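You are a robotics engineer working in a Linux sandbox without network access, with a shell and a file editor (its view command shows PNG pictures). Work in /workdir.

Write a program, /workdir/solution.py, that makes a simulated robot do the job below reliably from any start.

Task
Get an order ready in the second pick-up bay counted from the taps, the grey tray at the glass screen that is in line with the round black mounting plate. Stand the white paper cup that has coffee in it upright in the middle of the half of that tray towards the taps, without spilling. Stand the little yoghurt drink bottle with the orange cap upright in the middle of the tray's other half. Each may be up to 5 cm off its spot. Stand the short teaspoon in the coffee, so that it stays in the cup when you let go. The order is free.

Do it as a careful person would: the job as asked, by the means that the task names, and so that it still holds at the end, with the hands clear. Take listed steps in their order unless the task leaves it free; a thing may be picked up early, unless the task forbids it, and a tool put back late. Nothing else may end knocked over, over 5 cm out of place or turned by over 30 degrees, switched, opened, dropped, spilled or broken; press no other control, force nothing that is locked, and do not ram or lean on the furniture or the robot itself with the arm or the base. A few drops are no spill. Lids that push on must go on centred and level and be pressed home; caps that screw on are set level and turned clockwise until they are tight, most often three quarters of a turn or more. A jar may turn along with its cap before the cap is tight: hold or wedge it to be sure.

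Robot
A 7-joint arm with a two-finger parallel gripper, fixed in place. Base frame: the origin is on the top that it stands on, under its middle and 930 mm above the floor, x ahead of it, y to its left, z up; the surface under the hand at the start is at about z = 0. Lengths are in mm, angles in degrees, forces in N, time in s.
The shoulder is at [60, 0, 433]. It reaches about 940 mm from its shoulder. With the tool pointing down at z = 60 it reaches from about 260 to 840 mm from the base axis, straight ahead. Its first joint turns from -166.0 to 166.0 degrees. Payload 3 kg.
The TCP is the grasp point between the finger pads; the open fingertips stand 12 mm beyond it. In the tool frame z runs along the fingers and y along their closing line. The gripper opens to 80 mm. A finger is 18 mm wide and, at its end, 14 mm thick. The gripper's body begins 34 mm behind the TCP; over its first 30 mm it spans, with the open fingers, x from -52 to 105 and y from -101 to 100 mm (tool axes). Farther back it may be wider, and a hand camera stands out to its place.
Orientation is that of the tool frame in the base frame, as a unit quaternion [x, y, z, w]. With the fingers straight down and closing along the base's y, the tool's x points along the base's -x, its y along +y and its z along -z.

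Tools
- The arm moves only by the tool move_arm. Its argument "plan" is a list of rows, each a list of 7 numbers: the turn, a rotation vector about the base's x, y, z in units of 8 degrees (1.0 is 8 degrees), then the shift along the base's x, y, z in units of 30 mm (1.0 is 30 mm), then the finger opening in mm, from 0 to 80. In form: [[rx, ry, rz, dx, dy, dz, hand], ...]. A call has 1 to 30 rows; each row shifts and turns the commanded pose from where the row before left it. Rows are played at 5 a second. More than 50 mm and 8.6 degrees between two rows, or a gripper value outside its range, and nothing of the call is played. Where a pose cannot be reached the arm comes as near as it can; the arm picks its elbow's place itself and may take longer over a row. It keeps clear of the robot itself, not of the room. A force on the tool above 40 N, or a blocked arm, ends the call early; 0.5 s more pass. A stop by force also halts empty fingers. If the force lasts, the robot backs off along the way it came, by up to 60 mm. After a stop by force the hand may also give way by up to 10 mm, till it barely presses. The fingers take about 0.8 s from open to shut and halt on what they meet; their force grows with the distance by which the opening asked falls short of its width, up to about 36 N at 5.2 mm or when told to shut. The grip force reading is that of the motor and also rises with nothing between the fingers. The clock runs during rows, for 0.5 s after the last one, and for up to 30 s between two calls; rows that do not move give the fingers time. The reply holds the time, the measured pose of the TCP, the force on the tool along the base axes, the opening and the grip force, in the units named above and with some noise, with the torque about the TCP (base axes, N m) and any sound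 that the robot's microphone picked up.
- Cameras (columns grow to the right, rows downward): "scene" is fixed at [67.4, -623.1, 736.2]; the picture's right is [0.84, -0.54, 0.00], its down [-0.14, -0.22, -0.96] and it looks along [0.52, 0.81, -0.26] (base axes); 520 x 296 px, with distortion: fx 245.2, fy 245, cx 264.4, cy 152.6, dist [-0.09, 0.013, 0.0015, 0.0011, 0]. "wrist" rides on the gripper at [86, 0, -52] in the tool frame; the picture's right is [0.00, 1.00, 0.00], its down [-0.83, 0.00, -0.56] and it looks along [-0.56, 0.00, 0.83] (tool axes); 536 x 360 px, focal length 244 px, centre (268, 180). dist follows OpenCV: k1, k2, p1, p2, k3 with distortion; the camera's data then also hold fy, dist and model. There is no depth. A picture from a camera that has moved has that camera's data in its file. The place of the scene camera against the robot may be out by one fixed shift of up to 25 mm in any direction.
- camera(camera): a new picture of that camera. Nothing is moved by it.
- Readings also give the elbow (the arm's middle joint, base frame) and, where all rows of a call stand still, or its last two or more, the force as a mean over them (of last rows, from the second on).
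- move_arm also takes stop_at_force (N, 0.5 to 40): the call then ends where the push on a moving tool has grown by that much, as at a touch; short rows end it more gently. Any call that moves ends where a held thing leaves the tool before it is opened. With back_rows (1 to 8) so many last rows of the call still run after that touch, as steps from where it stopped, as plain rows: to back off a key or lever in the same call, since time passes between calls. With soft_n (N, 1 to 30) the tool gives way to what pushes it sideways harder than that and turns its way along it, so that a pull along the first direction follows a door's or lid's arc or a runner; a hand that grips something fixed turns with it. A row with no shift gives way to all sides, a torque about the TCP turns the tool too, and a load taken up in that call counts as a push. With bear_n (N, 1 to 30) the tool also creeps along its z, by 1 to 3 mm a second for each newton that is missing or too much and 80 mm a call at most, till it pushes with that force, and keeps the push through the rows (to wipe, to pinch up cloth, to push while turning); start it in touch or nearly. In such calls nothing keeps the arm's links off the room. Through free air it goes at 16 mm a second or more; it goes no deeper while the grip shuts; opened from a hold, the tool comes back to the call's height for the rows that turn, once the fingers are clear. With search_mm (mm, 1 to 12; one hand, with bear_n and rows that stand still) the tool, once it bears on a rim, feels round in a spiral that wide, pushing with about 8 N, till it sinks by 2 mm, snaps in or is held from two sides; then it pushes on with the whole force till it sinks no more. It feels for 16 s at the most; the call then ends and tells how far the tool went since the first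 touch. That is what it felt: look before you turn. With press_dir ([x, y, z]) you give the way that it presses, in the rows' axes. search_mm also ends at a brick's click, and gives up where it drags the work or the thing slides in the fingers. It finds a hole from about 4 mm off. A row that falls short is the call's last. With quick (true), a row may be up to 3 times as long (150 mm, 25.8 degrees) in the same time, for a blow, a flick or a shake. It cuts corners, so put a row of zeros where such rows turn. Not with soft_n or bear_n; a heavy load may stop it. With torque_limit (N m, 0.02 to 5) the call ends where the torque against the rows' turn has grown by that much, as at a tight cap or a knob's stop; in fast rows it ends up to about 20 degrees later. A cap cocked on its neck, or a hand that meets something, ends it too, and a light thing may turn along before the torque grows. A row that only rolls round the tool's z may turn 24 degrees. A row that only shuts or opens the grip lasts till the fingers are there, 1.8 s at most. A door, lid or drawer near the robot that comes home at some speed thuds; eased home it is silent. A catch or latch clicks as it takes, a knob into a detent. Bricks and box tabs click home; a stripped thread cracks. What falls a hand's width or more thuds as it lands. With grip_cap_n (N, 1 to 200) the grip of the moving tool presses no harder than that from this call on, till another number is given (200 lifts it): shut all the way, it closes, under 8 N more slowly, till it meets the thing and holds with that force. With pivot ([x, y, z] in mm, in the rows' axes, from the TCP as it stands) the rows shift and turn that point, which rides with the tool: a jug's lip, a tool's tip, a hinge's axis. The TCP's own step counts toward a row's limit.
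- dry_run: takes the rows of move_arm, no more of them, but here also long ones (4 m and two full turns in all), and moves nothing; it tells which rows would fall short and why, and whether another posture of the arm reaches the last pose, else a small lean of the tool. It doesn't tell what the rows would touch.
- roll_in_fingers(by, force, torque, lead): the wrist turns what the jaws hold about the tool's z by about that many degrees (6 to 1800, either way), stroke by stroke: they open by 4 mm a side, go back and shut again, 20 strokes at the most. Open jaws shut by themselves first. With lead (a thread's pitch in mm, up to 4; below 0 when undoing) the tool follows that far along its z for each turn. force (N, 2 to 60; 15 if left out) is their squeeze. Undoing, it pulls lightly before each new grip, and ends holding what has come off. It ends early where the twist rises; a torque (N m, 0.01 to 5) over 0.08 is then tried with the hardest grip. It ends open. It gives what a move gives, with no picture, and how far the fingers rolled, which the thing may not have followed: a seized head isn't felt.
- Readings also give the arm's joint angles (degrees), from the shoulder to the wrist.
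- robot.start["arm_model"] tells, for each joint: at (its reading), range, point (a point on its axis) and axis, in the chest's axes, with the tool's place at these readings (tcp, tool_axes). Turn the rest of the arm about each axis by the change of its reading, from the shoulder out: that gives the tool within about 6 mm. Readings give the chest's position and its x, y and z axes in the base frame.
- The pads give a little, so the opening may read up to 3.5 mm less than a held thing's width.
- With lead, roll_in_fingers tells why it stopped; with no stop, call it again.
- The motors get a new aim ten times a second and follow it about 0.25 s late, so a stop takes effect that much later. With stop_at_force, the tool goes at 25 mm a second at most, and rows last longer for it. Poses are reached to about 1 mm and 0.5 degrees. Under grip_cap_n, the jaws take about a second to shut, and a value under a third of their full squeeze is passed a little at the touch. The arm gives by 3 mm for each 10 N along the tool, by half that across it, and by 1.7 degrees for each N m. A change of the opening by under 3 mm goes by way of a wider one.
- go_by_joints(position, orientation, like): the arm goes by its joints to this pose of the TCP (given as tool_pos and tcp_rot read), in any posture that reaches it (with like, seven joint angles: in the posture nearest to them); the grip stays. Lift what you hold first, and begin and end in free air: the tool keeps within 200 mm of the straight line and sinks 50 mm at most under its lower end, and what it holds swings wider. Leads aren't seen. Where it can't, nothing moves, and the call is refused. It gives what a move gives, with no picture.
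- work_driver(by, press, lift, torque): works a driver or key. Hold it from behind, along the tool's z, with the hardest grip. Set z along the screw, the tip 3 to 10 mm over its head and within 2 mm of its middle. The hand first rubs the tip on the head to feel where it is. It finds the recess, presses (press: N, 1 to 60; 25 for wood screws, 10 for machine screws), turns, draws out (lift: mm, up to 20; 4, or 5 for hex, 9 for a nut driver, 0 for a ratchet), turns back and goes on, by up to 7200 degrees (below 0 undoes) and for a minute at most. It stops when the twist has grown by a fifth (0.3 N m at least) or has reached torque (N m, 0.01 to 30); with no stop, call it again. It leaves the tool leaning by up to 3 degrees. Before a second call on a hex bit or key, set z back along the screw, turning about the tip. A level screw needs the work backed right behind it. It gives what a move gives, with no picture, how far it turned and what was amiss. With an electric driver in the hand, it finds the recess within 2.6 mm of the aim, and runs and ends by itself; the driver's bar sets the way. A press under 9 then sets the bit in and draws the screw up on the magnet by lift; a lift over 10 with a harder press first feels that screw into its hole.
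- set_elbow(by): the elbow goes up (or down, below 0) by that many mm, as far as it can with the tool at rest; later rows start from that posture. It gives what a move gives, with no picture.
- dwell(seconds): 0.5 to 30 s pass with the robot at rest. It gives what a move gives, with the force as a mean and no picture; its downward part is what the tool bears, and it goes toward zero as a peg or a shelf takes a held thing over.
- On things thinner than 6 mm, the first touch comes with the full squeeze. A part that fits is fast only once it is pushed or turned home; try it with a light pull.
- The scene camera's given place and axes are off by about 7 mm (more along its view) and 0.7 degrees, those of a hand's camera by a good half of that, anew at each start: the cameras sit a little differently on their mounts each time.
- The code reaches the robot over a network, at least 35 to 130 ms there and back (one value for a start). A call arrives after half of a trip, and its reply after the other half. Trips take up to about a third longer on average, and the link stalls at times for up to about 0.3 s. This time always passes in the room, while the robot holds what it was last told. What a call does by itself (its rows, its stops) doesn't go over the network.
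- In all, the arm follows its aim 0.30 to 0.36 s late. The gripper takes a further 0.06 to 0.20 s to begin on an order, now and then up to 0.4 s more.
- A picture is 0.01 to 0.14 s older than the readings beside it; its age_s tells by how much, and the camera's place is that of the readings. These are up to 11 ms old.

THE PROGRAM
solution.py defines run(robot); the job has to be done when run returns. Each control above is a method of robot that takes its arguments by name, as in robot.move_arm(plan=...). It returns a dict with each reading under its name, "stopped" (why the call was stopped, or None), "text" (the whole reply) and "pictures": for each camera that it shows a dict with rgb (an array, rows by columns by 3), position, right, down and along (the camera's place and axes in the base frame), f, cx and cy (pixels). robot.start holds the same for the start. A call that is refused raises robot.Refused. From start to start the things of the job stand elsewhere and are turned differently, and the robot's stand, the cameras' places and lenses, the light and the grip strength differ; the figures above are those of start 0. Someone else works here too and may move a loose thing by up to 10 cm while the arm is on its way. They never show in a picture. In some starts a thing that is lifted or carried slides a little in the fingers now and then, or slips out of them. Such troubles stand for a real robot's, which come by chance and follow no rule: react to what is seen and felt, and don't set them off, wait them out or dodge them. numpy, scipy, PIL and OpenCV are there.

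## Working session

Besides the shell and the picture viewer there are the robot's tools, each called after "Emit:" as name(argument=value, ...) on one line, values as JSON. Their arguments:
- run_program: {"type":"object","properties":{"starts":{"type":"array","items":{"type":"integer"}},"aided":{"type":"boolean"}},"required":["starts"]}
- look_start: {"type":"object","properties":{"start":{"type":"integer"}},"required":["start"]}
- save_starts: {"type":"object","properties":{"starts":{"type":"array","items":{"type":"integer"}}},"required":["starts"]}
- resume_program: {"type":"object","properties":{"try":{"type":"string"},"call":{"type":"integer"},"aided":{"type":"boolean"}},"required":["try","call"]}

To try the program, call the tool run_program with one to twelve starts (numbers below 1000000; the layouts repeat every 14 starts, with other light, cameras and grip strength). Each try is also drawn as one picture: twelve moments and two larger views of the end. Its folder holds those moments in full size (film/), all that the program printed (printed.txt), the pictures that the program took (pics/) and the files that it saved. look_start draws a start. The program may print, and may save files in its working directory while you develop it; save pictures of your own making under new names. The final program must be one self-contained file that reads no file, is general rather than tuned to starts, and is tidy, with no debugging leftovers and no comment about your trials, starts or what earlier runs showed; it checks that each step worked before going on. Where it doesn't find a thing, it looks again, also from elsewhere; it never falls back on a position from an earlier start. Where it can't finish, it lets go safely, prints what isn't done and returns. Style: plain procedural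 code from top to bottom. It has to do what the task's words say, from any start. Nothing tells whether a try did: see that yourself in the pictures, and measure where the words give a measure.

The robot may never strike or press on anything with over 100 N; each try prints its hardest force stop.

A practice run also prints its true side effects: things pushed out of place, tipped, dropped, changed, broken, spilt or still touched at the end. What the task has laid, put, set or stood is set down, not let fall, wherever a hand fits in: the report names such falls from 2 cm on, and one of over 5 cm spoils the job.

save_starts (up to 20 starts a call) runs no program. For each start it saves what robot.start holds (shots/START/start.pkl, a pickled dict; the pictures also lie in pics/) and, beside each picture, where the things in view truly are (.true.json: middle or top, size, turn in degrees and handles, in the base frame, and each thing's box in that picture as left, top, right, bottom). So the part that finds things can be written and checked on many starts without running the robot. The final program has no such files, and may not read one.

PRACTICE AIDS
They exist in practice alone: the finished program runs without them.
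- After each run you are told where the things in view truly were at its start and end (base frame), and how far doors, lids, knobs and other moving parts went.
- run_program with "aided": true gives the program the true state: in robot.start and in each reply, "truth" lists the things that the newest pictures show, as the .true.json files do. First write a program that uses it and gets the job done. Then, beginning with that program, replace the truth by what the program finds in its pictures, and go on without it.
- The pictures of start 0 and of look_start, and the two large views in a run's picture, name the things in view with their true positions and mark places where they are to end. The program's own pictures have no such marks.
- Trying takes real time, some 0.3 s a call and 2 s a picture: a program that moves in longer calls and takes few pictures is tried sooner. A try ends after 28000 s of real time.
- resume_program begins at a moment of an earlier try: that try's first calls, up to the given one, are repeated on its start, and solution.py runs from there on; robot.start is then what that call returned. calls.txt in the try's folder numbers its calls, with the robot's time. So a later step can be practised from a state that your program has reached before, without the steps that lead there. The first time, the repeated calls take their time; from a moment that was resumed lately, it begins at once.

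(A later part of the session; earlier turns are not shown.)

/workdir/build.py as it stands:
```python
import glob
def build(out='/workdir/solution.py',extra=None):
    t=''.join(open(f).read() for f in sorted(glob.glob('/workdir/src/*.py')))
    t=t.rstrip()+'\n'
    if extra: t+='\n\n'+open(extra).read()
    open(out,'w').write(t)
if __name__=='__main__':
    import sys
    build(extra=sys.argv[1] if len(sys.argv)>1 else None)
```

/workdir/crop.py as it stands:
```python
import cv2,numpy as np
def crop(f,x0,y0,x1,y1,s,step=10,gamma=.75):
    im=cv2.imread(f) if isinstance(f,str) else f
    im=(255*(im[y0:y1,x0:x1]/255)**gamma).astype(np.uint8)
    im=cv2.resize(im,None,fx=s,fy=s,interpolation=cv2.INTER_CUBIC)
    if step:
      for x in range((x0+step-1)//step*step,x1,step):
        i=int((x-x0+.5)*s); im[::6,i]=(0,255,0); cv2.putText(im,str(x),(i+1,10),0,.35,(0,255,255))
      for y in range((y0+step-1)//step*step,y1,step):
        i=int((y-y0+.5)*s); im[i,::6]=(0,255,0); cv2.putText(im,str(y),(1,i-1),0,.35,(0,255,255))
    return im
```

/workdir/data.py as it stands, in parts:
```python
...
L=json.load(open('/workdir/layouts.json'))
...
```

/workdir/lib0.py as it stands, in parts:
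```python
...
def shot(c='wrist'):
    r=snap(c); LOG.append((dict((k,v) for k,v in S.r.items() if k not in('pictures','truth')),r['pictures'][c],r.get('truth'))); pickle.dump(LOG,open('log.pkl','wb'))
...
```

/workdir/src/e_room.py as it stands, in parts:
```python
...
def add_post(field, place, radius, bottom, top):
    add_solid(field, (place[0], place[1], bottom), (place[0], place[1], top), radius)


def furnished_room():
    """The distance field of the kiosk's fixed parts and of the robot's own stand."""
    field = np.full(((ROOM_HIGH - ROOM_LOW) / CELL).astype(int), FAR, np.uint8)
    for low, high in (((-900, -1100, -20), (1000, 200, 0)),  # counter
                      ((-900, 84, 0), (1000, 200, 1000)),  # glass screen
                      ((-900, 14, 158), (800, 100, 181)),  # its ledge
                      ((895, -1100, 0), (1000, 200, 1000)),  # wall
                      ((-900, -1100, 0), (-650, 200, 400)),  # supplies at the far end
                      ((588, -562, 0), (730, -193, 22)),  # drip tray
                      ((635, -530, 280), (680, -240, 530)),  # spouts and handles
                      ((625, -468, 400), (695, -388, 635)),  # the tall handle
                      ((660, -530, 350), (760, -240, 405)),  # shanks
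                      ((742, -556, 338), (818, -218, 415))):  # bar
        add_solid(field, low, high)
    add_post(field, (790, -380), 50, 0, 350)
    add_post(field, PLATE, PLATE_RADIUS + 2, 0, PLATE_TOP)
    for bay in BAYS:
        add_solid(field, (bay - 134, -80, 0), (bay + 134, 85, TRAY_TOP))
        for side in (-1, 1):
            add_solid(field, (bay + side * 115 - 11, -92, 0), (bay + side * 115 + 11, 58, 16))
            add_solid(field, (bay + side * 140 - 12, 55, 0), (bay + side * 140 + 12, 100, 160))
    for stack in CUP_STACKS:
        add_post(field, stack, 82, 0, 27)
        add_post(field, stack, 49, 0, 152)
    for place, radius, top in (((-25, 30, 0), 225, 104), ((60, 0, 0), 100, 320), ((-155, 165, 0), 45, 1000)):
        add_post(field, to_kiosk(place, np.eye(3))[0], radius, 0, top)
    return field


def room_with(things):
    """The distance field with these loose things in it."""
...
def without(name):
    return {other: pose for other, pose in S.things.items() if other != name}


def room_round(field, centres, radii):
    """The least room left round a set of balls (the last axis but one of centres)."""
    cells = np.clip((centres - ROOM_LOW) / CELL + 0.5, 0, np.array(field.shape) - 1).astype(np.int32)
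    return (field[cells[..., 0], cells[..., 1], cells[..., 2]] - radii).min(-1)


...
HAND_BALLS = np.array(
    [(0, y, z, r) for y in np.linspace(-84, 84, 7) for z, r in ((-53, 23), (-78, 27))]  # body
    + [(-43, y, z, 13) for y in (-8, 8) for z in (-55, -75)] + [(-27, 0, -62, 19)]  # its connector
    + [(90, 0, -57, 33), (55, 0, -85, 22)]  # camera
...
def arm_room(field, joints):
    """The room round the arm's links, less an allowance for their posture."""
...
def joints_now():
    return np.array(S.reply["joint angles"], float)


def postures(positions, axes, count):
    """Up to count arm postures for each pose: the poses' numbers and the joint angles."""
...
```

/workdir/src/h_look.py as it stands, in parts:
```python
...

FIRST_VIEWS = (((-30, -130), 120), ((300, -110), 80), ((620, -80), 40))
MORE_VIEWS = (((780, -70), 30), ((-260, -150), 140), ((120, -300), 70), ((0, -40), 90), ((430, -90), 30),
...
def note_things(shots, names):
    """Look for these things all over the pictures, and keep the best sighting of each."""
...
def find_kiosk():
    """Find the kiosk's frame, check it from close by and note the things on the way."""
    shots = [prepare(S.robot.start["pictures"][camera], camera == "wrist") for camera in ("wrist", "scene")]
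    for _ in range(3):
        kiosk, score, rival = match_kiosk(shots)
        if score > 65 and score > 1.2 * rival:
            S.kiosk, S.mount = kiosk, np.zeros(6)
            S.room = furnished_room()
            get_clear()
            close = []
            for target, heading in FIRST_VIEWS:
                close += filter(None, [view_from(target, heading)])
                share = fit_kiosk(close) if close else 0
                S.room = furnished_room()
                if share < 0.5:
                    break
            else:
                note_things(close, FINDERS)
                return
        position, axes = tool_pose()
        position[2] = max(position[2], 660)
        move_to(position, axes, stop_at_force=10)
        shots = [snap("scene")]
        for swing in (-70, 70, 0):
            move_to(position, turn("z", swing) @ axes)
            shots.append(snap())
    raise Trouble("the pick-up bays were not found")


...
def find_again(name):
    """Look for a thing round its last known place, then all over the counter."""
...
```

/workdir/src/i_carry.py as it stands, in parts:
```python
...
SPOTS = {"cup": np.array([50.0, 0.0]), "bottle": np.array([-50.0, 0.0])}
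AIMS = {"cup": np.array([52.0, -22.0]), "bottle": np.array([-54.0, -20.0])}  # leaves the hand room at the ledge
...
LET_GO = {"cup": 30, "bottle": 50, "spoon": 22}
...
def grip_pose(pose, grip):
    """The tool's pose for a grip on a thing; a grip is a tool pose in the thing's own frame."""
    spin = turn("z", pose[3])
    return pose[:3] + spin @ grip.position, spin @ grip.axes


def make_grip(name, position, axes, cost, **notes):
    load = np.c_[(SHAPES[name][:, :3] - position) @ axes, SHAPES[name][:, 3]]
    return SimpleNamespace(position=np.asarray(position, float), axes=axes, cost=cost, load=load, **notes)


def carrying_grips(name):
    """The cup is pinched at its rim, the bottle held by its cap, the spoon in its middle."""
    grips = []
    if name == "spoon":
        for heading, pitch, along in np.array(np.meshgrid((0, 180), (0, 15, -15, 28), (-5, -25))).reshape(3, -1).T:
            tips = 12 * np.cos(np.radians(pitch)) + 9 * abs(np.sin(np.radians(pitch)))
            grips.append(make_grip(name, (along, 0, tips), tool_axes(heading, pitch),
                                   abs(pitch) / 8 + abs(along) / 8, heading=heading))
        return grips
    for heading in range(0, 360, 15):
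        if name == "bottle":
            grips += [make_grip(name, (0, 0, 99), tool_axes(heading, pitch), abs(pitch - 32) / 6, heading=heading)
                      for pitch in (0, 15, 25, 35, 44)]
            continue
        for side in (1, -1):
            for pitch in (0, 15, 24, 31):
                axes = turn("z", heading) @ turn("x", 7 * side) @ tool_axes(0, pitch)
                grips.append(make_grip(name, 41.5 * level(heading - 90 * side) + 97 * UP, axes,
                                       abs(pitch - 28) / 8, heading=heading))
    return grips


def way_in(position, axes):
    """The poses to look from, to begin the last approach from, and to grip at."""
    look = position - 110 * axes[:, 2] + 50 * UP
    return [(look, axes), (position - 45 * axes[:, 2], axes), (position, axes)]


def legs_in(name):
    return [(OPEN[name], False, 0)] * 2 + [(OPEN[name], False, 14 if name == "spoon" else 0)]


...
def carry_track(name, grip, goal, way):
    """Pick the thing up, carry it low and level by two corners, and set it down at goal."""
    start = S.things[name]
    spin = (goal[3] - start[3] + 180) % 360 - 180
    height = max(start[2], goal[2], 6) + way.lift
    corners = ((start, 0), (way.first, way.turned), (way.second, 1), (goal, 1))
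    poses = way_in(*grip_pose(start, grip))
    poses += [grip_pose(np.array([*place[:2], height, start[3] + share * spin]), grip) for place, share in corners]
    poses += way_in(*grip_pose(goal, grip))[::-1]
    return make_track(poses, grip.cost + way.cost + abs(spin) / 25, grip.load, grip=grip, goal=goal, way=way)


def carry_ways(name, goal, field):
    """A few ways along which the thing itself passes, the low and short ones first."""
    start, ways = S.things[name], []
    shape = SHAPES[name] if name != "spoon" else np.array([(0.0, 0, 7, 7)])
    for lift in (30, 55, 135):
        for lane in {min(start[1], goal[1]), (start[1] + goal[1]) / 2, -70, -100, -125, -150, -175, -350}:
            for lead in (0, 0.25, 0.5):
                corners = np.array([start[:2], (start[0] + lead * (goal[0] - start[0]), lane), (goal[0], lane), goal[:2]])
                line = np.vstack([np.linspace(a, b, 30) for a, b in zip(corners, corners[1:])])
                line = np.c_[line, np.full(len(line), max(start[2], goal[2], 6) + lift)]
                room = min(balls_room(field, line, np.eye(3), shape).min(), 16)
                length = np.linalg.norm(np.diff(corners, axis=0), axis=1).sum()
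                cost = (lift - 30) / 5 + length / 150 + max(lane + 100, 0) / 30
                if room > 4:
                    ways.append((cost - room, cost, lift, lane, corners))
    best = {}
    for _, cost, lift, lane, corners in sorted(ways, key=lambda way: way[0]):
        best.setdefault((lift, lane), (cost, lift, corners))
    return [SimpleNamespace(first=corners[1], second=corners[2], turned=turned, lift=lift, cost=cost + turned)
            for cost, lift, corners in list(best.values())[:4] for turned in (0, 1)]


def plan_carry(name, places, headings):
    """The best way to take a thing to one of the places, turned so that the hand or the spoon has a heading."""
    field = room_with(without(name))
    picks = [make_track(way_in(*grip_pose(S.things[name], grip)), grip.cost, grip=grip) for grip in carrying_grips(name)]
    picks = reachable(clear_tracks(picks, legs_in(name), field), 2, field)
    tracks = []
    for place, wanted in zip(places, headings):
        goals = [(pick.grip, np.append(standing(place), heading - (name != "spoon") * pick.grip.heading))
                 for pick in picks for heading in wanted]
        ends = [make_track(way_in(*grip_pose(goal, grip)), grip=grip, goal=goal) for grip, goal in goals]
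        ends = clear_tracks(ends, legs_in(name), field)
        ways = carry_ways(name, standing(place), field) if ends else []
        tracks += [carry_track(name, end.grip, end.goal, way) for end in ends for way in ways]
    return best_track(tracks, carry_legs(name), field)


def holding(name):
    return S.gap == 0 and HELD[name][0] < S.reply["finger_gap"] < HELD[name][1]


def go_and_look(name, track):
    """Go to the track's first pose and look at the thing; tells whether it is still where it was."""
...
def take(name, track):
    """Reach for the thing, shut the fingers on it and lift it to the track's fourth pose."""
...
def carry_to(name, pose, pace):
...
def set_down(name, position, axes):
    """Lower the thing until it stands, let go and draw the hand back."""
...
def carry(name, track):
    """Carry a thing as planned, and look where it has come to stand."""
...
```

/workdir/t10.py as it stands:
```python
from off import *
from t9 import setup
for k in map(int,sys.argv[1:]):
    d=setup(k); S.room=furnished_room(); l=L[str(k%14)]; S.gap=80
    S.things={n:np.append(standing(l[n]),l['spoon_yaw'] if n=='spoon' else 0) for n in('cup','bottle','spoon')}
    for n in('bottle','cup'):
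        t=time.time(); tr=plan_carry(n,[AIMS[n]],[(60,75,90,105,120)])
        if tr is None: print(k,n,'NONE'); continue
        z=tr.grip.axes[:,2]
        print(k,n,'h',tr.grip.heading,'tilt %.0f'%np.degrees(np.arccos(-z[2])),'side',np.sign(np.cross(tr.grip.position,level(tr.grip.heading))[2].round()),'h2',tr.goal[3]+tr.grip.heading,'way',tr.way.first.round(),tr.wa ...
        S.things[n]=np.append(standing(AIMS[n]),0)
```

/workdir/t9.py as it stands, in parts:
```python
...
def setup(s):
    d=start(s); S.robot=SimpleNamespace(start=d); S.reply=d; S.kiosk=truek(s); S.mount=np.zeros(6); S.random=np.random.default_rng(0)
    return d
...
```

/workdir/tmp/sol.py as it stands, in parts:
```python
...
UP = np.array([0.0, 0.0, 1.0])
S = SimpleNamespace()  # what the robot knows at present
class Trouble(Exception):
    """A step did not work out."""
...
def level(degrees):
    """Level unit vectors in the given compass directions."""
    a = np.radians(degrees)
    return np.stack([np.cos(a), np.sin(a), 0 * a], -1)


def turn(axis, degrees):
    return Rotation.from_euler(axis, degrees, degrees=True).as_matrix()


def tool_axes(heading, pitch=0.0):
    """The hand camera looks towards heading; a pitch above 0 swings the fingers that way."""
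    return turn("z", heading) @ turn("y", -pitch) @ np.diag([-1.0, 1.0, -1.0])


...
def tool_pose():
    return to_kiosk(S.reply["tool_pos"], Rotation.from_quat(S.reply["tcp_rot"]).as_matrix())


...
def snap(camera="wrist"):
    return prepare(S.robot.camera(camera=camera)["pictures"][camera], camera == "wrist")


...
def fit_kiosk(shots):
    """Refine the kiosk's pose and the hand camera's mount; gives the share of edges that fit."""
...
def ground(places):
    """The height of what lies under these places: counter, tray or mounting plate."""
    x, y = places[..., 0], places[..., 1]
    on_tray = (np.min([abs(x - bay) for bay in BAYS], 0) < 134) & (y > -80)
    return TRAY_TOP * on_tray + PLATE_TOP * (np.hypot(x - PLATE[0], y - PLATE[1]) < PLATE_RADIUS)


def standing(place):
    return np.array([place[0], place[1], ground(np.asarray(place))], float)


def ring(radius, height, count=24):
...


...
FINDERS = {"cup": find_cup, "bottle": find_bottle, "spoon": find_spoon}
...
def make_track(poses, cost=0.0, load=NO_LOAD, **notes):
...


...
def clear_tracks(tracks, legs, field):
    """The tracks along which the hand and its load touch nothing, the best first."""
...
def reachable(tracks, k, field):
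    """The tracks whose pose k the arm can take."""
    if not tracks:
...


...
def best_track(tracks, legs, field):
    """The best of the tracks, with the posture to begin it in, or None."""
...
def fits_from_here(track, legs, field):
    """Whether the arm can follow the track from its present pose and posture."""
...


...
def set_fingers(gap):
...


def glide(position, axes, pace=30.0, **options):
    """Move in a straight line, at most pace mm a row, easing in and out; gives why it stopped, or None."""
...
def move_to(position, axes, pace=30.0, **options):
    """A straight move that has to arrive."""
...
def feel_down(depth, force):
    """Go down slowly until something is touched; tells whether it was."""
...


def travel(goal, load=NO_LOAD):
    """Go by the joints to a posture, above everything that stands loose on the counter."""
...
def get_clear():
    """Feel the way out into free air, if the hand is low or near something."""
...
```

```bash
cd /workdir; python3 - <<'E'
def sub(f,*pairs):
    t=open('src/'+f).read()
    for a,b in zip(pairs[::2],pairs[1::2]):
        assert t.count(a)==1,(f,a,t.count(a)); t=t.replace(a,b)
    open('src/'+f,'w').write(t)
open('sub.py','w').write('''def sub(f,*pairs):
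    t=open('/workdir/src/'+f).read()
    for a,b in zip(pairs[::2],pairs[1::2]):
        assert t.count(a)==1,(f,a,t.count(a)); t=t.replace(a,b)
    open('/workdir/src/'+f,'w').write(t)
''')
sub('e_room.py',"((-900, 14, 158), (800, 100, 181))","((-900, 15, 166), (800, 100, 180))",
"[(0, y, z, r) for y in np.linspace(-84, 84, 7) for z, r in ((-53, 23), (-78, 27))]","[(0, y * end, z, r) for y in np.linspace(-1, 1, 7) for z, r, end in ((-53, 23, 82), (-78, 27, 76))]",
"[(-43, y, z, 13) for y in (-8, 8) for z in (-55, -75)]","[(-42, y, z, 12.5) for y in (-8, 8) for z in (-55, -74)]")
sub('i_carry.py',"""    for heading in range(0, 360, 15):""","""    for heading in range(0, 360, 10):""",
"for pitch in (0, 15, 25, 35, 44)]","for pitch in (0, 15, 25, 35, 44, 52, 60)]",
"for pitch in (0, 15, 24, 31):","for pitch, height, cost in ((0, 97, 3), (15, 97, 1), (25, 97, 0), (32, 97, 0), (38, 99, 2), (43, 101.5, 5)):",
"""+ 97 * UP, axes,
                                       abs(pitch - 28) / 8, heading=heading))""","""+ height * UP, axes, cost,
                                       heading=heading))""",
"height = max(start[2], goal[2], 6) + way.lift","height = max(start[2], goal[2]) + way.lift",
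"for lift in (30, 55, 135):","for lift in (15, 32, 60, 135):",
"max(start[2], goal[2], 6) + lift)]","max(start[2], goal[2]) + lift)]",
"shape).min(), 16)","shape).min(), 12)",
"cost = (lift - 30) / 5","cost = (lift - 15) / 3")
sub('h_look.py',"(((-30, -130), 120), ((300, -110), 80), ((620, -80), 40))","(((-60, -130), 140), ((230, -150), 85), ((620, -80), 30))",
"""                note_things(close, FINDERS)
""","""                close += [shot for shot in shots if shot.wrist]
                fit_kiosk(close)
                S.room = furnished_room()
                note_things(close, FINDERS)
""")
E
cat > src/j_spoon.py <<'E'

# ---------------------------------------------------------------- the spoon
#
# The spoon is gripped near the end of its handle with the hand leaning far over, so that it hangs
# nearly upright once the hand leans the other way.

STEEP_LEGS = legs_in("spoon") + [(10, False, 14), (10, True, 0)]
DIP_LEGS = [(10, False, 0), (10, False, 25), (LET_GO["spoon"], False, 25), (LET_GO["spoon"], False, 0)]
SAG = 5.0  # degrees by which the spoon droops in the fingers


def steep_tracks(pose, cost=0.0):
    tracks = []
    for lean, price in ((42, 0), (36, 1), (30, 5)):
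        for along, more in ((-50, 0), (-42, 3)):
            tips = 12 * np.cos(np.radians(lean)) + 9 * np.sin(np.radians(lean))
            grip = make_grip("spoon", (along, 0, tips), tool_axes(180, -lean), price + more, lean=lean)
            look, near, (position, axes) = way_in(*grip_pose(pose, grip))
            tracks.append(make_track([look, near, (position, axes), (position + 25 * UP, axes), look],
                                     cost + grip.cost, grip.load, grip=grip, pose=pose))
    return tracks


def plan_dip(grip, slant):
    """The best way to lower the spoon into the cup; slant is its angle from the tool's x towards its z."""
    pinch = (np.array([grip.position[0], 0, 4]) - grip.position) @ grip.axes
    along = np.array([np.cos(np.radians(slant)), 0, np.sin(np.radians(slant))])
    length = 70 - grip.position[0]
    load = np.c_[pinch + np.linspace(0, length - 12, 6)[:, None] * along, [8, 8, 8, 8, 14, 14]]
    tracks = []
    for heading in (90, 80, 100, 65, 115):
        for pitch in range(15, 56, 4):
            lean = 90 - slant - pitch
            for offset in (12, 4):
                axes = tool_axes(heading, pitch)
                tip = S.things["cup"][:3] - np.clip(lean, -offset, offset) * level(heading) + 7 * UP
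                position = tip - axes @ (pinch + length * along)
                look, back, _ = way_in(position, axes)
                if -8 < lean < 24:
                    tracks.append(make_track([(position + 135 * UP, axes), (position, axes), (back[0], axes), look],
                                             abs(lean - 13) / 2 + abs(heading - 90) / 10 + (12 - offset) / 8, load))
    return best_track(tracks, DIP_LEGS, room_with(without("spoon")))


def plan_steep():
    tracks = steep_tracks(S.things["spoon"])
    field = room_with(without("spoon"))
    while track := best_track(tracks, STEEP_LEGS, field):
        if plan_dip(track.grip, track.grip.lean + SAG):
            return track
        tracks = [other for other in tracks if other.grip is not track.grip]
    return None


def served_room():
    """The distance field with the cup and the bottle on the tray."""
    return room_with({name: np.append(standing(aim), 0) for name, aim in AIMS.items()})


def spoon_gets_boxed_in():
    """Whether the hand would no longer get at the spoon once the cup and the bottle stand on the tray."""
    tracks = [make_track(way_in(*grip_pose(S.things["spoon"], grip))) for grip in carrying_grips("spoon")]
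    tracks = clear_tracks(tracks + steep_tracks(S.things["spoon"]), legs_in("spoon"), served_room())
    return not any(track.room > 9 for track in tracks)


def plan_spoon_aside():
    """A way to lay the spoon down flat where the leaning hand gets at it well."""
    start, field, tracks = S.things["spoon"], served_room(), []
    places = [(x, y) for x in range(-180, 241, 30) for y in (-135, -150, -170)]
    places += [(x, y) for x in (-60, -10, 40) for y in (-300, -330)]
    for place in places:
        for heading in range(0, 360, 30):
            pose = np.append(standing(place), heading)
            outline = pose[:3] + np.vstack([ring(18, 0, 8) + (x, 0, 0) for x in (-65, -20, 20, 60)]) @ turn("z", heading).T
            flat = (ground(outline) == pose[2]).all() and room_round(field, outline + 12 * UP, 0) >= 10
            change = abs((heading - start[3] + 180) % 360 - 180)
            if flat:
                tracks.append(steep_tracks(pose, np.hypot(*(pose - start)[:2]) / 40 + change / 25)[0])
    tracks = [track for track in clear_tracks(tracks, STEEP_LEGS, field) if track.room > 10]
    tracks = reachable(tracks, 2, field)
    for first in range(0, min(len(tracks), 60), 12):
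        poses = [track.pose for track in tracks[first:first + 12]]
        track = plan_carry("spoon", poses, [pose[3:] for pose in poses])
        if track:
            return track
    return None


def stand_spoon(track):
    """Pick the spoon up as planned and stand it in the coffee."""
    if not go_and_look("spoon", track):
        return
    grip = track.grip
    track = next(other for other in steep_tracks(S.things["spoon"])
                 if np.allclose(other.grip.position, grip.position))
    if not fits_from_here(track, STEEP_LEGS, room_with(without("spoon"))):
        return
    take("spoon", track)
    carry_to("spoon", track.poses[4], 26)
    snap()
    dip = plan_dip(grip, grip.lean + SAG)
    if dip is None:
        raise Trouble("there is no way to the cup with the spoon")
    del S.things["spoon"]
    travel(dip.joints, dip.load)
    move_to(*dip.poses[0])
    snap()
    if not holding("spoon"):
        raise Trouble("the spoon slipped out of the fingers")
    position, axes = dip.poses[1]
    if not glide(position + 12 * UP, axes, 5.0, stop_at_force=2.5):
        feel_down(14, 2)
    snap()
    if not holding("spoon") or tool_pose()[0][2] > position[2] + 22:
        raise Trouble("the spoon did not go down into the cup")
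    set_fingers(LET_GO["spoon"])
    S.held = None
    look, back, _ = way_in(*tool_pose())
    move_to(*back, 10)
    move_to(*look)
    set_fingers(80)
    snap()
    S.spoon_in = True

E
cat > src/k_main.py <<'E'

# ---------------------------------------------------------------- the job

def on_its_spot(name):
    return name in S.things and np.linalg.norm(S.things[name][:2] - SPOTS[name]) < 38


def left_to_do():
    return [name for name in ("bottle", "cup") if not on_its_spot(name)] + ([] if S.spoon_in else ["spoon"])


def plan_aside(name):
    """A way to stand the cup or the bottle in the open, from where it can be gripped anew."""
    places = np.array([(x, -135.0) for x in range(-250, 700, 70)])
    away = np.linalg.norm(places - S.things[name][:2], axis=1)
    places = places[np.argsort(np.where(away < 70, np.inf, away))[:4]]
    return plan_carry(name, places, [range(0, 360, 40)] * len(places))


def next_step():
    """Do the one thing that brings the order on best."""
    to_do = left_to_do()
    for name in to_do:
        S.subject = name
        if name not in S.things and not find_again(name):
            raise Trouble(f"the {name} was not found")
    waiting = [name for name in to_do if name != "spoon"]
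    S.subject = "spoon"
    if not waiting and (track := plan_steep()):
        return stand_spoon(track)
    if "spoon" in to_do and (not waiting or spoon_gets_boxed_in()) and (track := plan_spoon_aside()):
        return carry("spoon", track)
    plans = [(name, plan_carry(name, [AIMS[name]], [range(60, 121, 10)])) for name in waiting]
    plans = [(track.merit + 10 * (name == "bottle"), name, track) for name, track in plans if track]
    if plans:
        _, S.subject, track = max(plans, key=lambda plan: plan[0])
        return carry(S.subject, track)
    for S.subject in S.random.permutation(waiting).tolist():
        if track := plan_aside(S.subject):
            return carry(S.subject, track)
    raise Trouble("the hand does not get at what is left")


def recover():
    """After trouble: put back what is held, draw the hand clear and look for the thing again."""
    name = S.subject
    if S.held and holding(S.held):
        for pose in S.trail[:0:-1]:
            glide(*pose, 20)
        set_down(S.held, *S.trail[0])
    elif tool_pose()[0][2] < 150:
        if S.held:
            S.things[name] = np.append(standing(tool_pose()[0]), 0)
        if S.reply["finger_gap"] > 1:
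            set_fingers(max(S.gap, S.reply["finger_gap"] + 16))
        for pose in way_in(*tool_pose())[1::-1]:
            glide(*pose, 10, stop_at_force=10)
    S.held = None
    get_clear()
    find_again(name)


def run(robot):
    S.robot, S.reply, S.gap = robot, robot.start, 80
    S.kiosk, S.mount, S.random = np.zeros(3), np.zeros(6), np.random.default_rng(0)
    S.things, S.held, S.spoon_in = {}, None, False
    find_kiosk()
    troubles = 0
    for _ in range(20):
        if not left_to_do() or troubles > 3:
            break
        try:
            next_step()
        except (Trouble, robot.Refused) as trouble:
            print(f"Trouble: {trouble}")
            troubles += 1
            recover()
    print("Not done:", left_to_do())

E
cat > dev.py <<'E'
# ---- development only
import pickle as _pk, time as _tm, json as _js
np.set_printoptions(precision=0,suppress=True,linewidth=200)
_LOG=open('dev.txt','w'); _SHOTS=[]
def _say(*a): print('%.0f'%S.reply['time_s'],*a,file=_LOG,flush=True)
def _wrap(name,before=None,after=None):
    f=globals()[name]
    def g(*a,**k):
        if before: before(*a,**k)
        r=f(*a,**k)
        if after: after(r,*a,**k)
        return r
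    globals()[name]=g
def _tr(t): 
    if t is None: return None
    p,A=t.poses[min(2,len(t.poses)-1)]
    return 'room %.0f merit %.0f p %s head %.0f tilt %.0f q %s'%(t.room,getattr(t,'merit',0),p,np.degrees(np.arctan2(-A[1,0],-A[0,0])),np.degrees(np.arccos(-A[2,2])),getattr(t,'joints',None))+(' lift %d goal %s'%(t.way.lift,t.goal) if hasattr(t,'way') else '')
def _snap(r,*a,**k):
    _SHOTS.append(dict(eye=r.eye,axes=r.axes,focal=r.focal,centre=r.centre,dist=r.dist,wrist=r.wrist,rgb=r.rgb.astype(np.uint8),reply={k:v for k,v in S.reply.items() if k not in('pictures','text','truth','arm_model')},kiosk=S.kiosk.copy(),mount=S.mount.copy(),things=dict(S.things),held=S.held))
    _pk.dump(_SHOTS,open('shots.pkl','wb')); _say('snap',len(_SHOTS)-1)
_wrap('snap',after=_snap)
_wrap('find_kiosk',after=lambda r:_say('kiosk',np.round(S.kiosk,1).tolist(),np.round(S.mount,1).tolist(),S.things))
_wrap('fit_kiosk',after=lambda r,s:_say('fit %.2f'%r))
_wrap('match_kiosk',after=lambda r,s:_say('match',r))
_wrap('carry',before=lambda n,t:_say('CARRY',n,_tr(t)))
_wrap('stand_spoon',before=lambda t:_say('STEEP',_tr(t)))
_wrap('plan_dip',after=lambda r,*a:_say('dip',a[1],_tr(r)))
_wrap('sight',after=lambda r,n,s:_say('sight',n,r,S.things.get(n)))
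_wrap('fits_from_here',after=lambda r,*a:r or _say('does not fit from here'))
_wrap('feel_down',after=lambda r,*a:_say('feel',r,np.round(tool_pose()[0],1).tolist()))
_wrap('set_fingers',after=lambda r,g:g or _say('shut',S.reply['finger_gap'],S.reply['grasp_force'],tool_pose()[0]))
_wrap('carry_to',after=lambda r,*a:_say('  at',tool_pose()[0],S.reply['finger_gap'],S.reply['ft_force']))
_wrap('travel',after=lambda r,g,*a:_say('travel dq',abs(joints_now()-g).max().round()))
_wrap('play',after=lambda r,*a,**k:r and _say('STOP',r,tool_pose()[0],S.reply['text'][-150:].replace('\n',' ') if 'force' not in r else ''))
_wrap('recover',before=lambda:_say('RECOVER',S.subject))
E
python3 - <<'E'
t=open('/workdir/t10.py').read()
t=t.replace("[(60,75,90,105,120)]","[range(60,121,10)]")
t+='''    t=time.time(); b=spoon_gets_boxed_in(); tr=plan_steep(); 
    if tr: dp=plan_dip(tr.grip,tr.grip.lean+SAG); print(k,'  steep',b,tr.grip.lean,tr.room,'%.0f'%tr.merit,'dip',dp.poses[1][0],dp.room,'%.0f'%dp.merit,dp.joints.round(),'%.1fs'%(time.time()-t))
    else: tr=plan_spoon_aside(); print(k,'  aside',b,tr and (tr.goal,tr.room,tr.merit.round()),'%.1fs'%(time.time()-t))
'''
open('/workdir/t10.py','w').write(t)
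E
python3 t10.py 0 1 2 3 4 5 6 7 8 9 10 11 12 13
```

```text
0 bottle h 100 tilt 35 side 0.0 h2 100.0 way [  62. -100.] 32 0 room 18 arm 28 [  99.   15.  -64.  146.  110.   23. -120.] 1.6s
0 cup h 90 tilt 39 side -1.0 h2 110.0 way [282. -70.] 32 0 room 10 arm 28 [  45.   39.  -37.  107.   95.   30. -109.] 1.0s
0   aside False (array([ -60., -170.,    0.,    0.]), 18.0, np.float64(46.0)) 0.9s
1 bottle h 330 tilt 35 side 0.0 h2 70.0 way [ 196. -125.] 32 0 room 12 arm 23 [-20.  58. -60. 102.  17.  49.  87.] 0.7s
1 cup h 70 tilt 43 side 1.0 h2 100.0 way [304. -70.] 32 1 room 7 arm 23 [-74.  49. -19.  86.  84.  31. -85.] 0.3s
1   aside True (array([ -60., -170.,    0.,    0.]), np.float64(9.0), np.float64(36.0)) 1.0s
2 bottle h 100 tilt 52 side 0.0 h2 120.0 way [  56. -100.] 32 1 room 8 arm 14 [ -99.  -26.  145.  130.  150.   28. -145.] 0.6s
2 cup h 70 tilt 17 side -1.0 h2 110.0 way [383. -70.] 32 0 room 14 arm 29 [ 16.  42. -12.  89.  11.  33. -26.] 1.0s
2   steep False 30 11.0 31 dip [ 51.6 -19.5 131.6] 18.0 44 [  94.   32.  -33.  113.  121.    6. -102.] 0.4s
3 bottle h 50 tilt 35 side 0.0 h2 80.0 way [  50. -150.] 15 0 room 14 arm 6 [ 140.   24.  -99.  154. -137.   -2. -182.] 5.0s
3 cup h 90 tilt 26 side -1.0 h2 110.0 way [ 147. -150.] 15 0 room 18 arm 29 [-10.  25.  37. 130. -70.  11.  41.] 1.4s
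3   aside False (array([ -60., -300.,   18.,  270.]), np.float64(17.0), np.float64(43.0)) 1.1s
4 bottle h 210 tilt 35 side 0.0 h2 110.0 way [ 123. -150.] 32 0 room 9 arm 27 [  43.   56.  -46.   75.   46.  100. -172.] 1.5s
4 cup h 110 tilt 39 side -1.0 h2 120.0 way [ 178. -150.] 15 0 room 12 arm 27 [  62.   28.  -38.  124.  100.   31. -125.] 0.9s
4   steep False 30 18.0 23 dip [ 51.8 -21.1 123.7] 18.0 45 [ -10.   41.   51.  117. -121.   10.   85.] 0.5s
5 bottle h 240 tilt 25 side 0.0 h2 100.0 way [ 168. -125.] 15 0 room 6 arm 25 [ -22.   56.   56.   82.  -38.   90. -157.] 0.6s
5 cup h 50 tilt 26 side -1.0 h2 100.0 way [ 405. -100.] 32 0 room 17 arm 20 [ 21.  50. -26.  86.  29.  25. -23.] 1.1s
5   steep False 36 5.5 34 dip [ 52.  -15.4 131. ] 18.0 46 [ 90.  30. -31. 120.  78.   3. -55.] 0.5s
6 bottle h 80 tilt 35 side 0.0 h2 90.0 way [ 171. -125.] 15 0 room 17 arm 25 [  86.   27.  -52.  133.  114.   17. -100.] 0.9s
6 cup h 40 tilt 26 side -1.0 h2 100.0 way [ 294. -125.] 32 0 room 17 arm 29 [ 69.  55. -61. 111.  64.  29. -22.] 0.9s
6   aside False (array([ -10., -300.,   18.,  300.]), np.float64(17.0), np.float64(43.0)) 0.9s
7 bottle h 330 tilt 25 side 0.0 h2 110.0 way [ 501. -116.] 32 0 room 4 arm 24 [105.  47. -75. 133.  31.  46.  84.] 4.3s
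7 cup NONE
7   aside False (array([ -60., -300.,   18.,  270.]), np.float64(17.0), np.float64(44.0)) 1.0s
8 bottle h 70 tilt 35 side 0.0 h2 100.0 way [ 166. -125.] 15 0 room 17 arm 26 [ 75.  26. -35. 127. 120.   3. -97.] 1.0s
8 cup h 40 tilt 17 side -1.0 h2 110.0 way [ 378. -125.] 32 0 room 14 arm 30 [ 13.  52. -19.  74.   9.  42.   1.] 1.2s
8   aside False (array([ -60., -300.,   18.,  330.]), np.float64(17.0), np.float64(44.0)) 1.0s
9 bottle h 350 tilt 35 side 0.0 h2 90.0 way [ 257. -148.] 32 0 room 18 arm 25 [-104.  -76.  101.  130.   53.   53.   64.] 1.1s
9 cup h 40 tilt 17 side -1.0 h2 110.0 way [ 308. -125.] 32 0 room 14 arm 30 [-19.  33. -20. 106.  -0.  30.  15.] 0.9s
9   aside False (array([ -60., -300.,   18.,  240.]), np.float64(14.0), np.float64(37.0)) 1.0s
10 bottle h 340 tilt 25 side 0.0 h2 100.0 way [ 207. -100.] 32 1 room 6 arm 30 [107.  43. -64. 120.  19.  50.  98.] 3.0s
10 cup h 320 tilt 17 side 1.0 h2 60.0 way [429. -70.] 32 0 room 8 arm 22 [ 65.  53. -60. 102.  38.  48.  79.] 1.8s
10   aside False (array([ 180., -135.,    0.,   30.]), 18.0, np.float64(43.0)) 0.9s
11 bottle h 100 tilt 35 side 0.0 h2 100.0 way [ 104. -100.] 32 0 room 18 arm 28 [  80.   37.  -57.  124.  100.   39. -104.] 1.0s
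11 cup h 60 tilt 26 side -1.0 h2 100.0 way [381. -70.] 32 0 room 16 arm 28 [  2.  47.  -3.  85.   6.  22. -21.] 1.3s
11   aside False (array([ -60., -300.,   18.,  270.]), np.float64(17.0), np.float64(44.0)) 0.8s
12 bottle h 90 tilt 35 side 0.0 h2 100.0 way [ 152. -100.] 32 0 room 18 arm 28 [ 65.  37. -49. 118.  96.  35. -99.] 0.9s
12 cup h 40 tilt 17 side -1.0 h2 110.0 way [ 283. -125.] 32 0 room 14 arm 30 [ 22.  29. -12. 110. -10.  29.  25.] 1.2s
12   aside False (array([ -10., -300.,   18.,  270.]), np.float64(11.0), np.float64(29.0)) 1.9s
13 bottle h 100 tilt 52 side 0.0 h2 120.0 way [162. -70.] 32 0 room 6 arm 21 [  23.   42.  -55.  124.  122.   56. -127.] 3.2s
13 cup h 70 tilt 17 side -1.0 h2 110.0 way [404. -70.] 32 0 room 14 arm 29 [-18.  55. -38.  77.  43.  45. -48.] 1.3s
13   steep False 30 9.5 34 dip [ 52.  -19.5 131.6] 18.0 46 [ 64.  37. -50. 119. 122.   9. -90.] 0.5s
```

```bash
cd /workdir; python3 - <<'E'
from sub import sub
sub('e_room.py',"""        add_post(field, stack, 82, 0, 27)
        add_post(field, stack, 49, 0, 152)
""","""        for radius, top in ((82, 27), (48, 65), (43, 110), (38, 152)):
            add_post(field, stack, radius, 0, top)
""")
E
cat > t11.py <<'E'
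from off import *
from t9 import setup
k=int(sys.argv[1]); name=sys.argv[2]
d=setup(k); S.room=furnished_room(); l=L[str(k%14)]; S.gap=80
S.things={n:np.append(standing(l[n]),l['spoon_yaw'] if n=='spoon' else 0) for n in('cup','bottle','spoon')}
if name=='cup': S.things['bottle']=np.append(standing(AIMS['bottle']),0)
field=room_with(without(name))
picks=[make_track(way_in(*grip_pose(S.things[name],g)),g.cost,grip=g) for g in carrying_grips(name)]
for t in clear_tracks(picks,legs_in(name),field)[:30]:
    o=[]
    for i in (0,2):
        w,j=postures(t.poses[i][0][None],t.poses[i][1][None],300); r=arm_room(field,j) if len(j) else [-99]; o+=[len(j),int((np.array(r)>0).sum()),max(r),j[np.argmax(r)].round() if len(j) else '']
    print(t.grip.heading,'%.0f'%np.degrees(np.arccos(-t.grip.axes[2,2])),np.sign(np.cross(t.grip.position,level(t.grip.heading))[2].round()),t.room,*o)
E
python3 t11.py 7 cup; python3 -c "
from crop import crop; import cv2
cv2.imwrite('tmp/a.png',crop('shots/0/pics/000_scene.png',200,130,440,296,6,0))"
```

```text
100 33 -1.0 12.0 249 0 -25 [   5.   28.   -4.  115.   64.   25. -111.] 246 75 23 [-121.  -91.  108.   99.  129.   72. -109.]
110 26 -1.0 10.5 258 0 -4 [  31.   34.  -35.  110.   65.   41. -113.] 239 78 29 [  34.   59.  -36.   94.   86.   43. -121.]
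90 39 -1.0 10.5 245 0 -50 [  61.   54.  -67.  118.  110.   57. -116.] 227 68 19 [  36.   59.  -36.   97.  112.   38. -123.]
90 33 -1.0 6.5 253 0 -18 [  53.   42.  -54.  115.   94.   42. -110.] 250 94 39 [  15.   53.   -7.   95.   85.   18. -116.]
60 26 1.0 6.0 274 0 -4 [ 28.  38. -33. 104.  65.  34. -62.] 244 71 28 [ 28.  64. -35.  85.  84.  36. -67.]
120 26 -1.0 6.0 260 0 -4 [  36.   40.  -45.  105.   69.   53. -123.] 255 56 28 [  19.   54.  -20.   94.   70.   38. -126.]
130 33 -1.0 4.0 243 0 -35 [  25.   42.  -40.   99.   69.   64. -135.] 230 42 16 [  24.   59.  -31.   90.   80.   57. -139.]
80 43 -1.0 6.5 253 0 -54 [-46.  44.  53. 128.  26. -16. -78.] 239 61 18 [  39.   61.  -37.   97.  125.   35. -123.]
```

View /workdir/tmp/a.png

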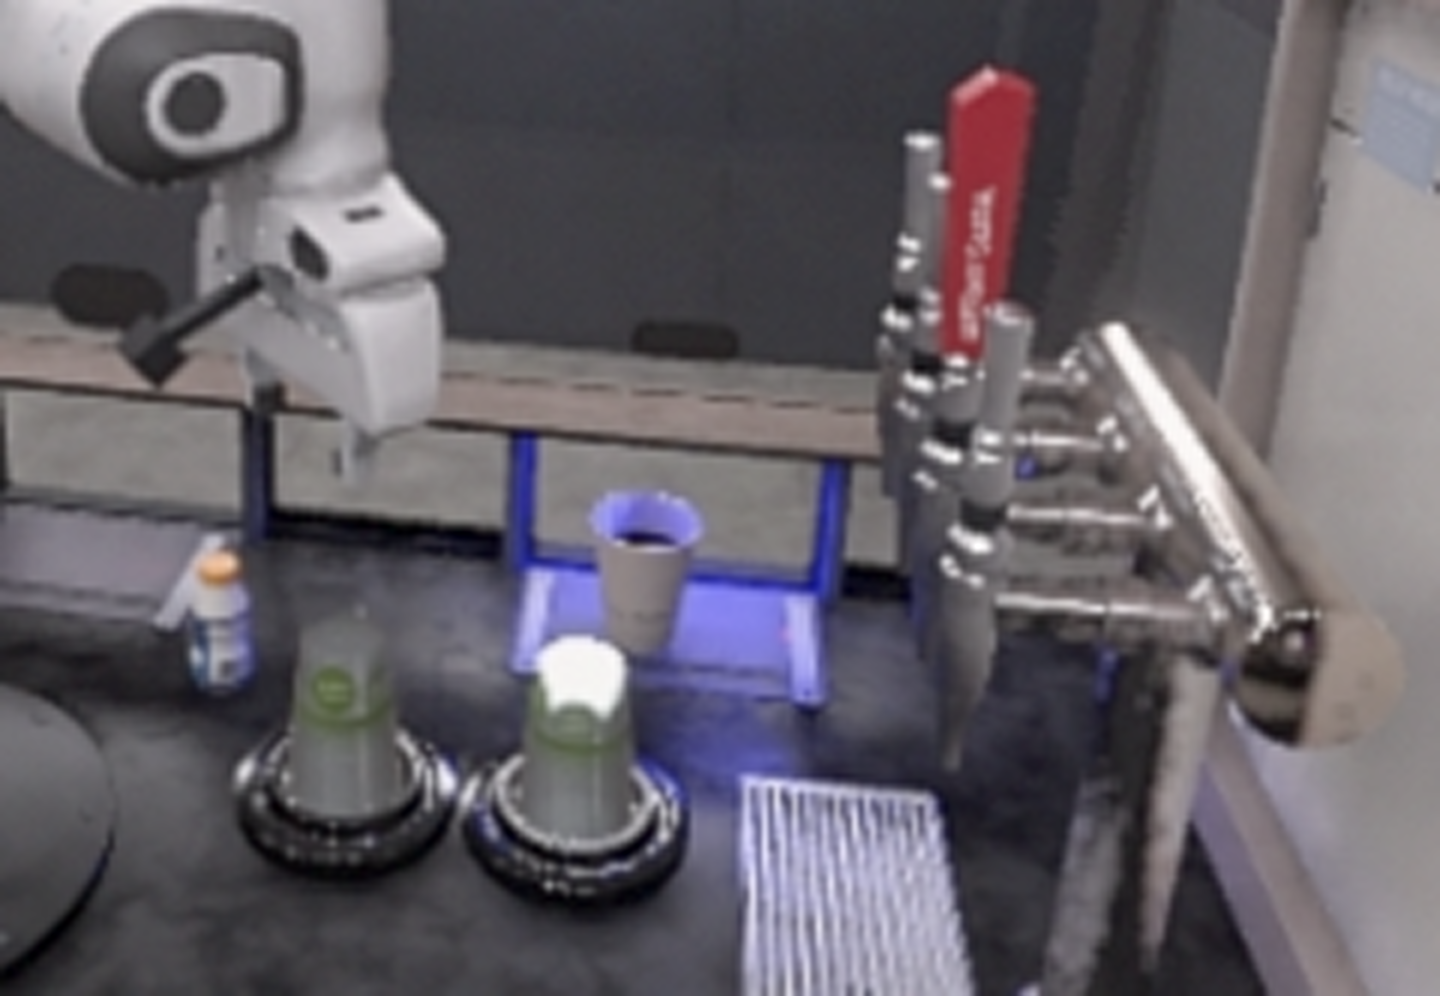

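```bash
cd /workdir; python3 - <<'E'
from sub import sub
sub('i_carry.py','''def way_in(position, axes):
    """The poses to look from, to begin the last approach from, and to grip at."""
    look = position - 110 * axes[:, 2] + 50 * UP
''','''def way_in(position, axes, aside=0):
    """The poses to look from, to begin the last approach from, and to grip at."""
    look = position - 110 * axes[:, 2] + (-aside, aside / 6, 50)
''',
"poses = way_in(*grip_pose(start, grip))","poses = way_in(*grip_pose(start, grip), grip.aside)",
"def make_grip(name, position, axes, cost, **notes):","def make_grip(name, position, axes, cost, aside=0, **notes):",
"cost=cost, load=load, **notes)","cost=cost, load=load, aside=aside,\n                           **notes)",
"""    picks = [make_track(way_in(*grip_pose(S.things[name], grip)), grip.cost, grip=grip) for grip in carrying_grips(name)]
    picks = reachable(clear_tracks(picks, legs_in(name), field), 2, field)
""","""    grips = carrying_grips(name)
    if S.things[name][0] > 560:  # beside the taps there may be no room to look from straight behind
        grips += [SimpleNamespace(**{**vars(grip), "aside": 90, "cost": grip.cost + 2}) for grip in grips]
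    picks = [make_track(way_in(*grip_pose(S.things[name], grip), grip.aside), grip.cost, grip=grip) for grip in grips]
    picks = reachable(reachable(clear_tracks(picks, legs_in(name), field), 2, field), 0, field)
""",
"(15, 32, 60, 135)","(15, 24, 40, 135)")
E
python3 t10.py 1 5 7 10 13 | cut -c1-150; python3 build.py dev.py
```

```text
1 bottle h 330 tilt 35 side 0.0 h2 70.0 way [ 196. -125.] 24 0 room 12 arm 23 [-22.  54. -57. 102.  11.  48.  90.] 0.8s
1 cup h 100 tilt 43 side -1.0 h2 110.0 way [304. -22.] 24 0 room 10 arm 28 [ -55.   51.  -43.   93.   97.   52. -117.] 0.9s
1   aside True (array([ -60., -170.,    0.,    0.]), np.float64(9.0), np.float64(36.0)) 1.0s
5 bottle h 220 tilt 35 side 0.0 h2 110.0 way [ 168. -125.] 15 0 room 7 arm 25 [  36.   59.  -40.   65.   37.  103. -179.] 0.7s
5 cup h 50 tilt 26 side -1.0 h2 100.0 way [ 405. -100.] 24 0 room 14 arm 23 [ 39.  46. -36.  99.  40.  21. -24.] 2.4s
5   steep False 30 9.5 34 dip [ 51.6 -19.5 131.6] 18.0 44 [  94.   31.  -38.  117.  119.   12. -103.] 0.5s
7 bottle h 330 tilt 25 side 0.0 h2 110.0 way [ 501. -116.] 24 0 room 4 arm 20 [ 99.  34. -69. 134.  11.  41.  98.] 4.3s
7 cup h 110 tilt 26 side -1.0 h2 120.0 way [405. -22.] 24 0 room 10 arm 8 [  29.   24.  -21.  121.   60.   28. -108.] 1.4s
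7   aside False (array([ -60., -300.,   18.,  270.]), np.float64(17.0), np.float64(44.0)) 1.0s
10 bottle h 350 tilt 25 side 0.0 h2 80.0 way [ 207. -100.] 24 1 room 6 arm 28 [ 98.  28. -53. 126.  -3.  42. 104.] 1.4s
10 cup h 320 tilt 17 side 1.0 h2 70.0 way [429. -70.] 24 0 room 12 arm 22 [ 65.  54. -61. 102.  40.  49.  78.] 3.5s
10   aside False (array([ 180., -135.,    0.,   30.]), 18.0, np.float64(43.0)) 1.0s
13 bottle h 100 tilt 52 side 0.0 h2 120.0 way [162. -70.] 24 1 room 6 arm 21 [-144.  -59.  111.  127.  131.   70. -118.] 3.6s
13 cup h 60 tilt 17 side -1.0 h2 110.0 way [ 404. -100.] 24 0 room 14 arm 30 [-24.  54. -29.  75.  29.  42. -29.] 2.0s
13   steep False 30 9.5 34 dip [ 52.  -19.5 131.6] 18.0 46 [-112.  -40.  125.  120.  121.   12.  -85.] 0.5s
```

Emit:
run_program(starts=[70,16,7])

```text
start 70: the program ran to its end; ended at 74 s after 46 calls; force stops 0; side effects: none; picture: runs/015_start70/film.png
truly, at the start (base frame, mm): large paper cup middle [827.0, 144.0, 59.0], turned 38.0 degrees; second pick-up bay top [471.0, 512.0, 4.0], turned 135.0 degrees; yoghurt drink middle [504.0, 292.0, 52.0], turned -124.0 degrees; teaspoon middle [278.0, 455.0, 7.0], turned -24.0 degrees; lid middle [504.0, 292.0, 102.0], turned -124.0 degrees; second hatch shutter middle [533.0, 573.0, 79.0], slid to 0.0 (shut 0.0, open 158.0)
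truly, at the end (base frame, mm): 
truly, parts that move: second hatch shutter slides from 0 (shut) to 158 (open) mm: 0 at the start, 0 to 0 on the way, 0 at the end
Trouble: the bottle is no longer where it was
Trouble: the bottle is no longer where it was
Trouble: the bottle is no longer where it was
Trouble: the bottle is no longer where it was
Not done: ['bottle', 'cup', 'spoon']

start 16: the program ran to its end; ended at 67 s after 43 calls; force stops 0; side effects: none; picture: runs/015_start16/film.png
truly, at the start (base frame, mm): large paper cup middle [864.0, 35.0, 55.0], turned 1.0 degrees; second pick-up bay top [401.0, 582.0, 4.0], turned 135.0 degrees; yoghurt drink middle [523.0, 470.0, 52.0], turned -20.0 degrees; teaspoon middle [161.0, 581.0, 7.0], turned -80.0 degrees; lid middle [523.0, 470.0, 102.0], turned -20.0 degrees; small paper cup middle [-17.0, 614.0, 79.0], turned 135.0 degrees
truly, at the end (base frame, mm): 
truly, parts that move: second hatch shutter slides from 0 (shut) to 158 (open) mm: 0 at the start, 0 to 0 on the way, 0 at the end; first hatch shutter slides from 0 (shut) to 158 (open) mm: 0 at the start, 0 to 0 on the way, 0 at the end
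Trouble: the hand does not get at what is left
Trouble: the hand does not get at what is left
Trouble: the hand does not get at what is left
Trouble: the hand does not get at what is left
Not done: ['bottle', 'spoon']

start 7: the program ran to its end; ended at 283 s after 153 calls; force stops 0; side effects: none; picture: runs/015_start7/film.png
truly, at the start (base frame, mm): large paper cup middle [788.0, 40.0, 55.0], turned -125.0 degrees; second pick-up bay top [259.0, 582.0, 4.0], turned 135.0 degrees; yoghurt drink middle [531.0, 146.0, 52.0], turned 165.0 degrees; teaspoon middle [222.0, 402.0, 7.0], turned -122.0 degrees; clear plastic cup middle [297.0, 181.0, 85.0], turned -135.0 degrees; clear plastic cup middle [297.0, 181.0, 77.0], turned -67.0 degrees; clear plastic cup middle [297.0, 181.0, 69.0], turned 0.0 degrees; clear plastic cup middle [297.0, 181.0, 61.0], turned 68.0 degrees
truly, at the end (base frame, mm): 
truly, parts that move: second hatch shutter slides from 0 (shut) to 158 (open) mm: 0 at the start, 0 to 0 on the way, 0 at the end
solution.py:1333: RuntimeWarning: invalid value encountered in arccos
  return 'room %.0f merit %.0f p %s head %.0f tilt %.0f q %s'%(t.room,getattr(t,'merit',0),p,np.degrees(np.arctan2(-A[1,0],-A[0,0])),np.degrees(np.arccos(-A[2,2])),getattr(t,'joints',None))+(' lift %d goal %s'%(t.way.lift,t.goal) if hasattr(t,'way') else '')
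Trouble: the fingers missed the spoon
Trouble: the fingers missed the spoon
Trouble: the spoon slipped out of the fingers
Trouble: the spoon slipped out of the fingers
Not done: ['spoon']
```

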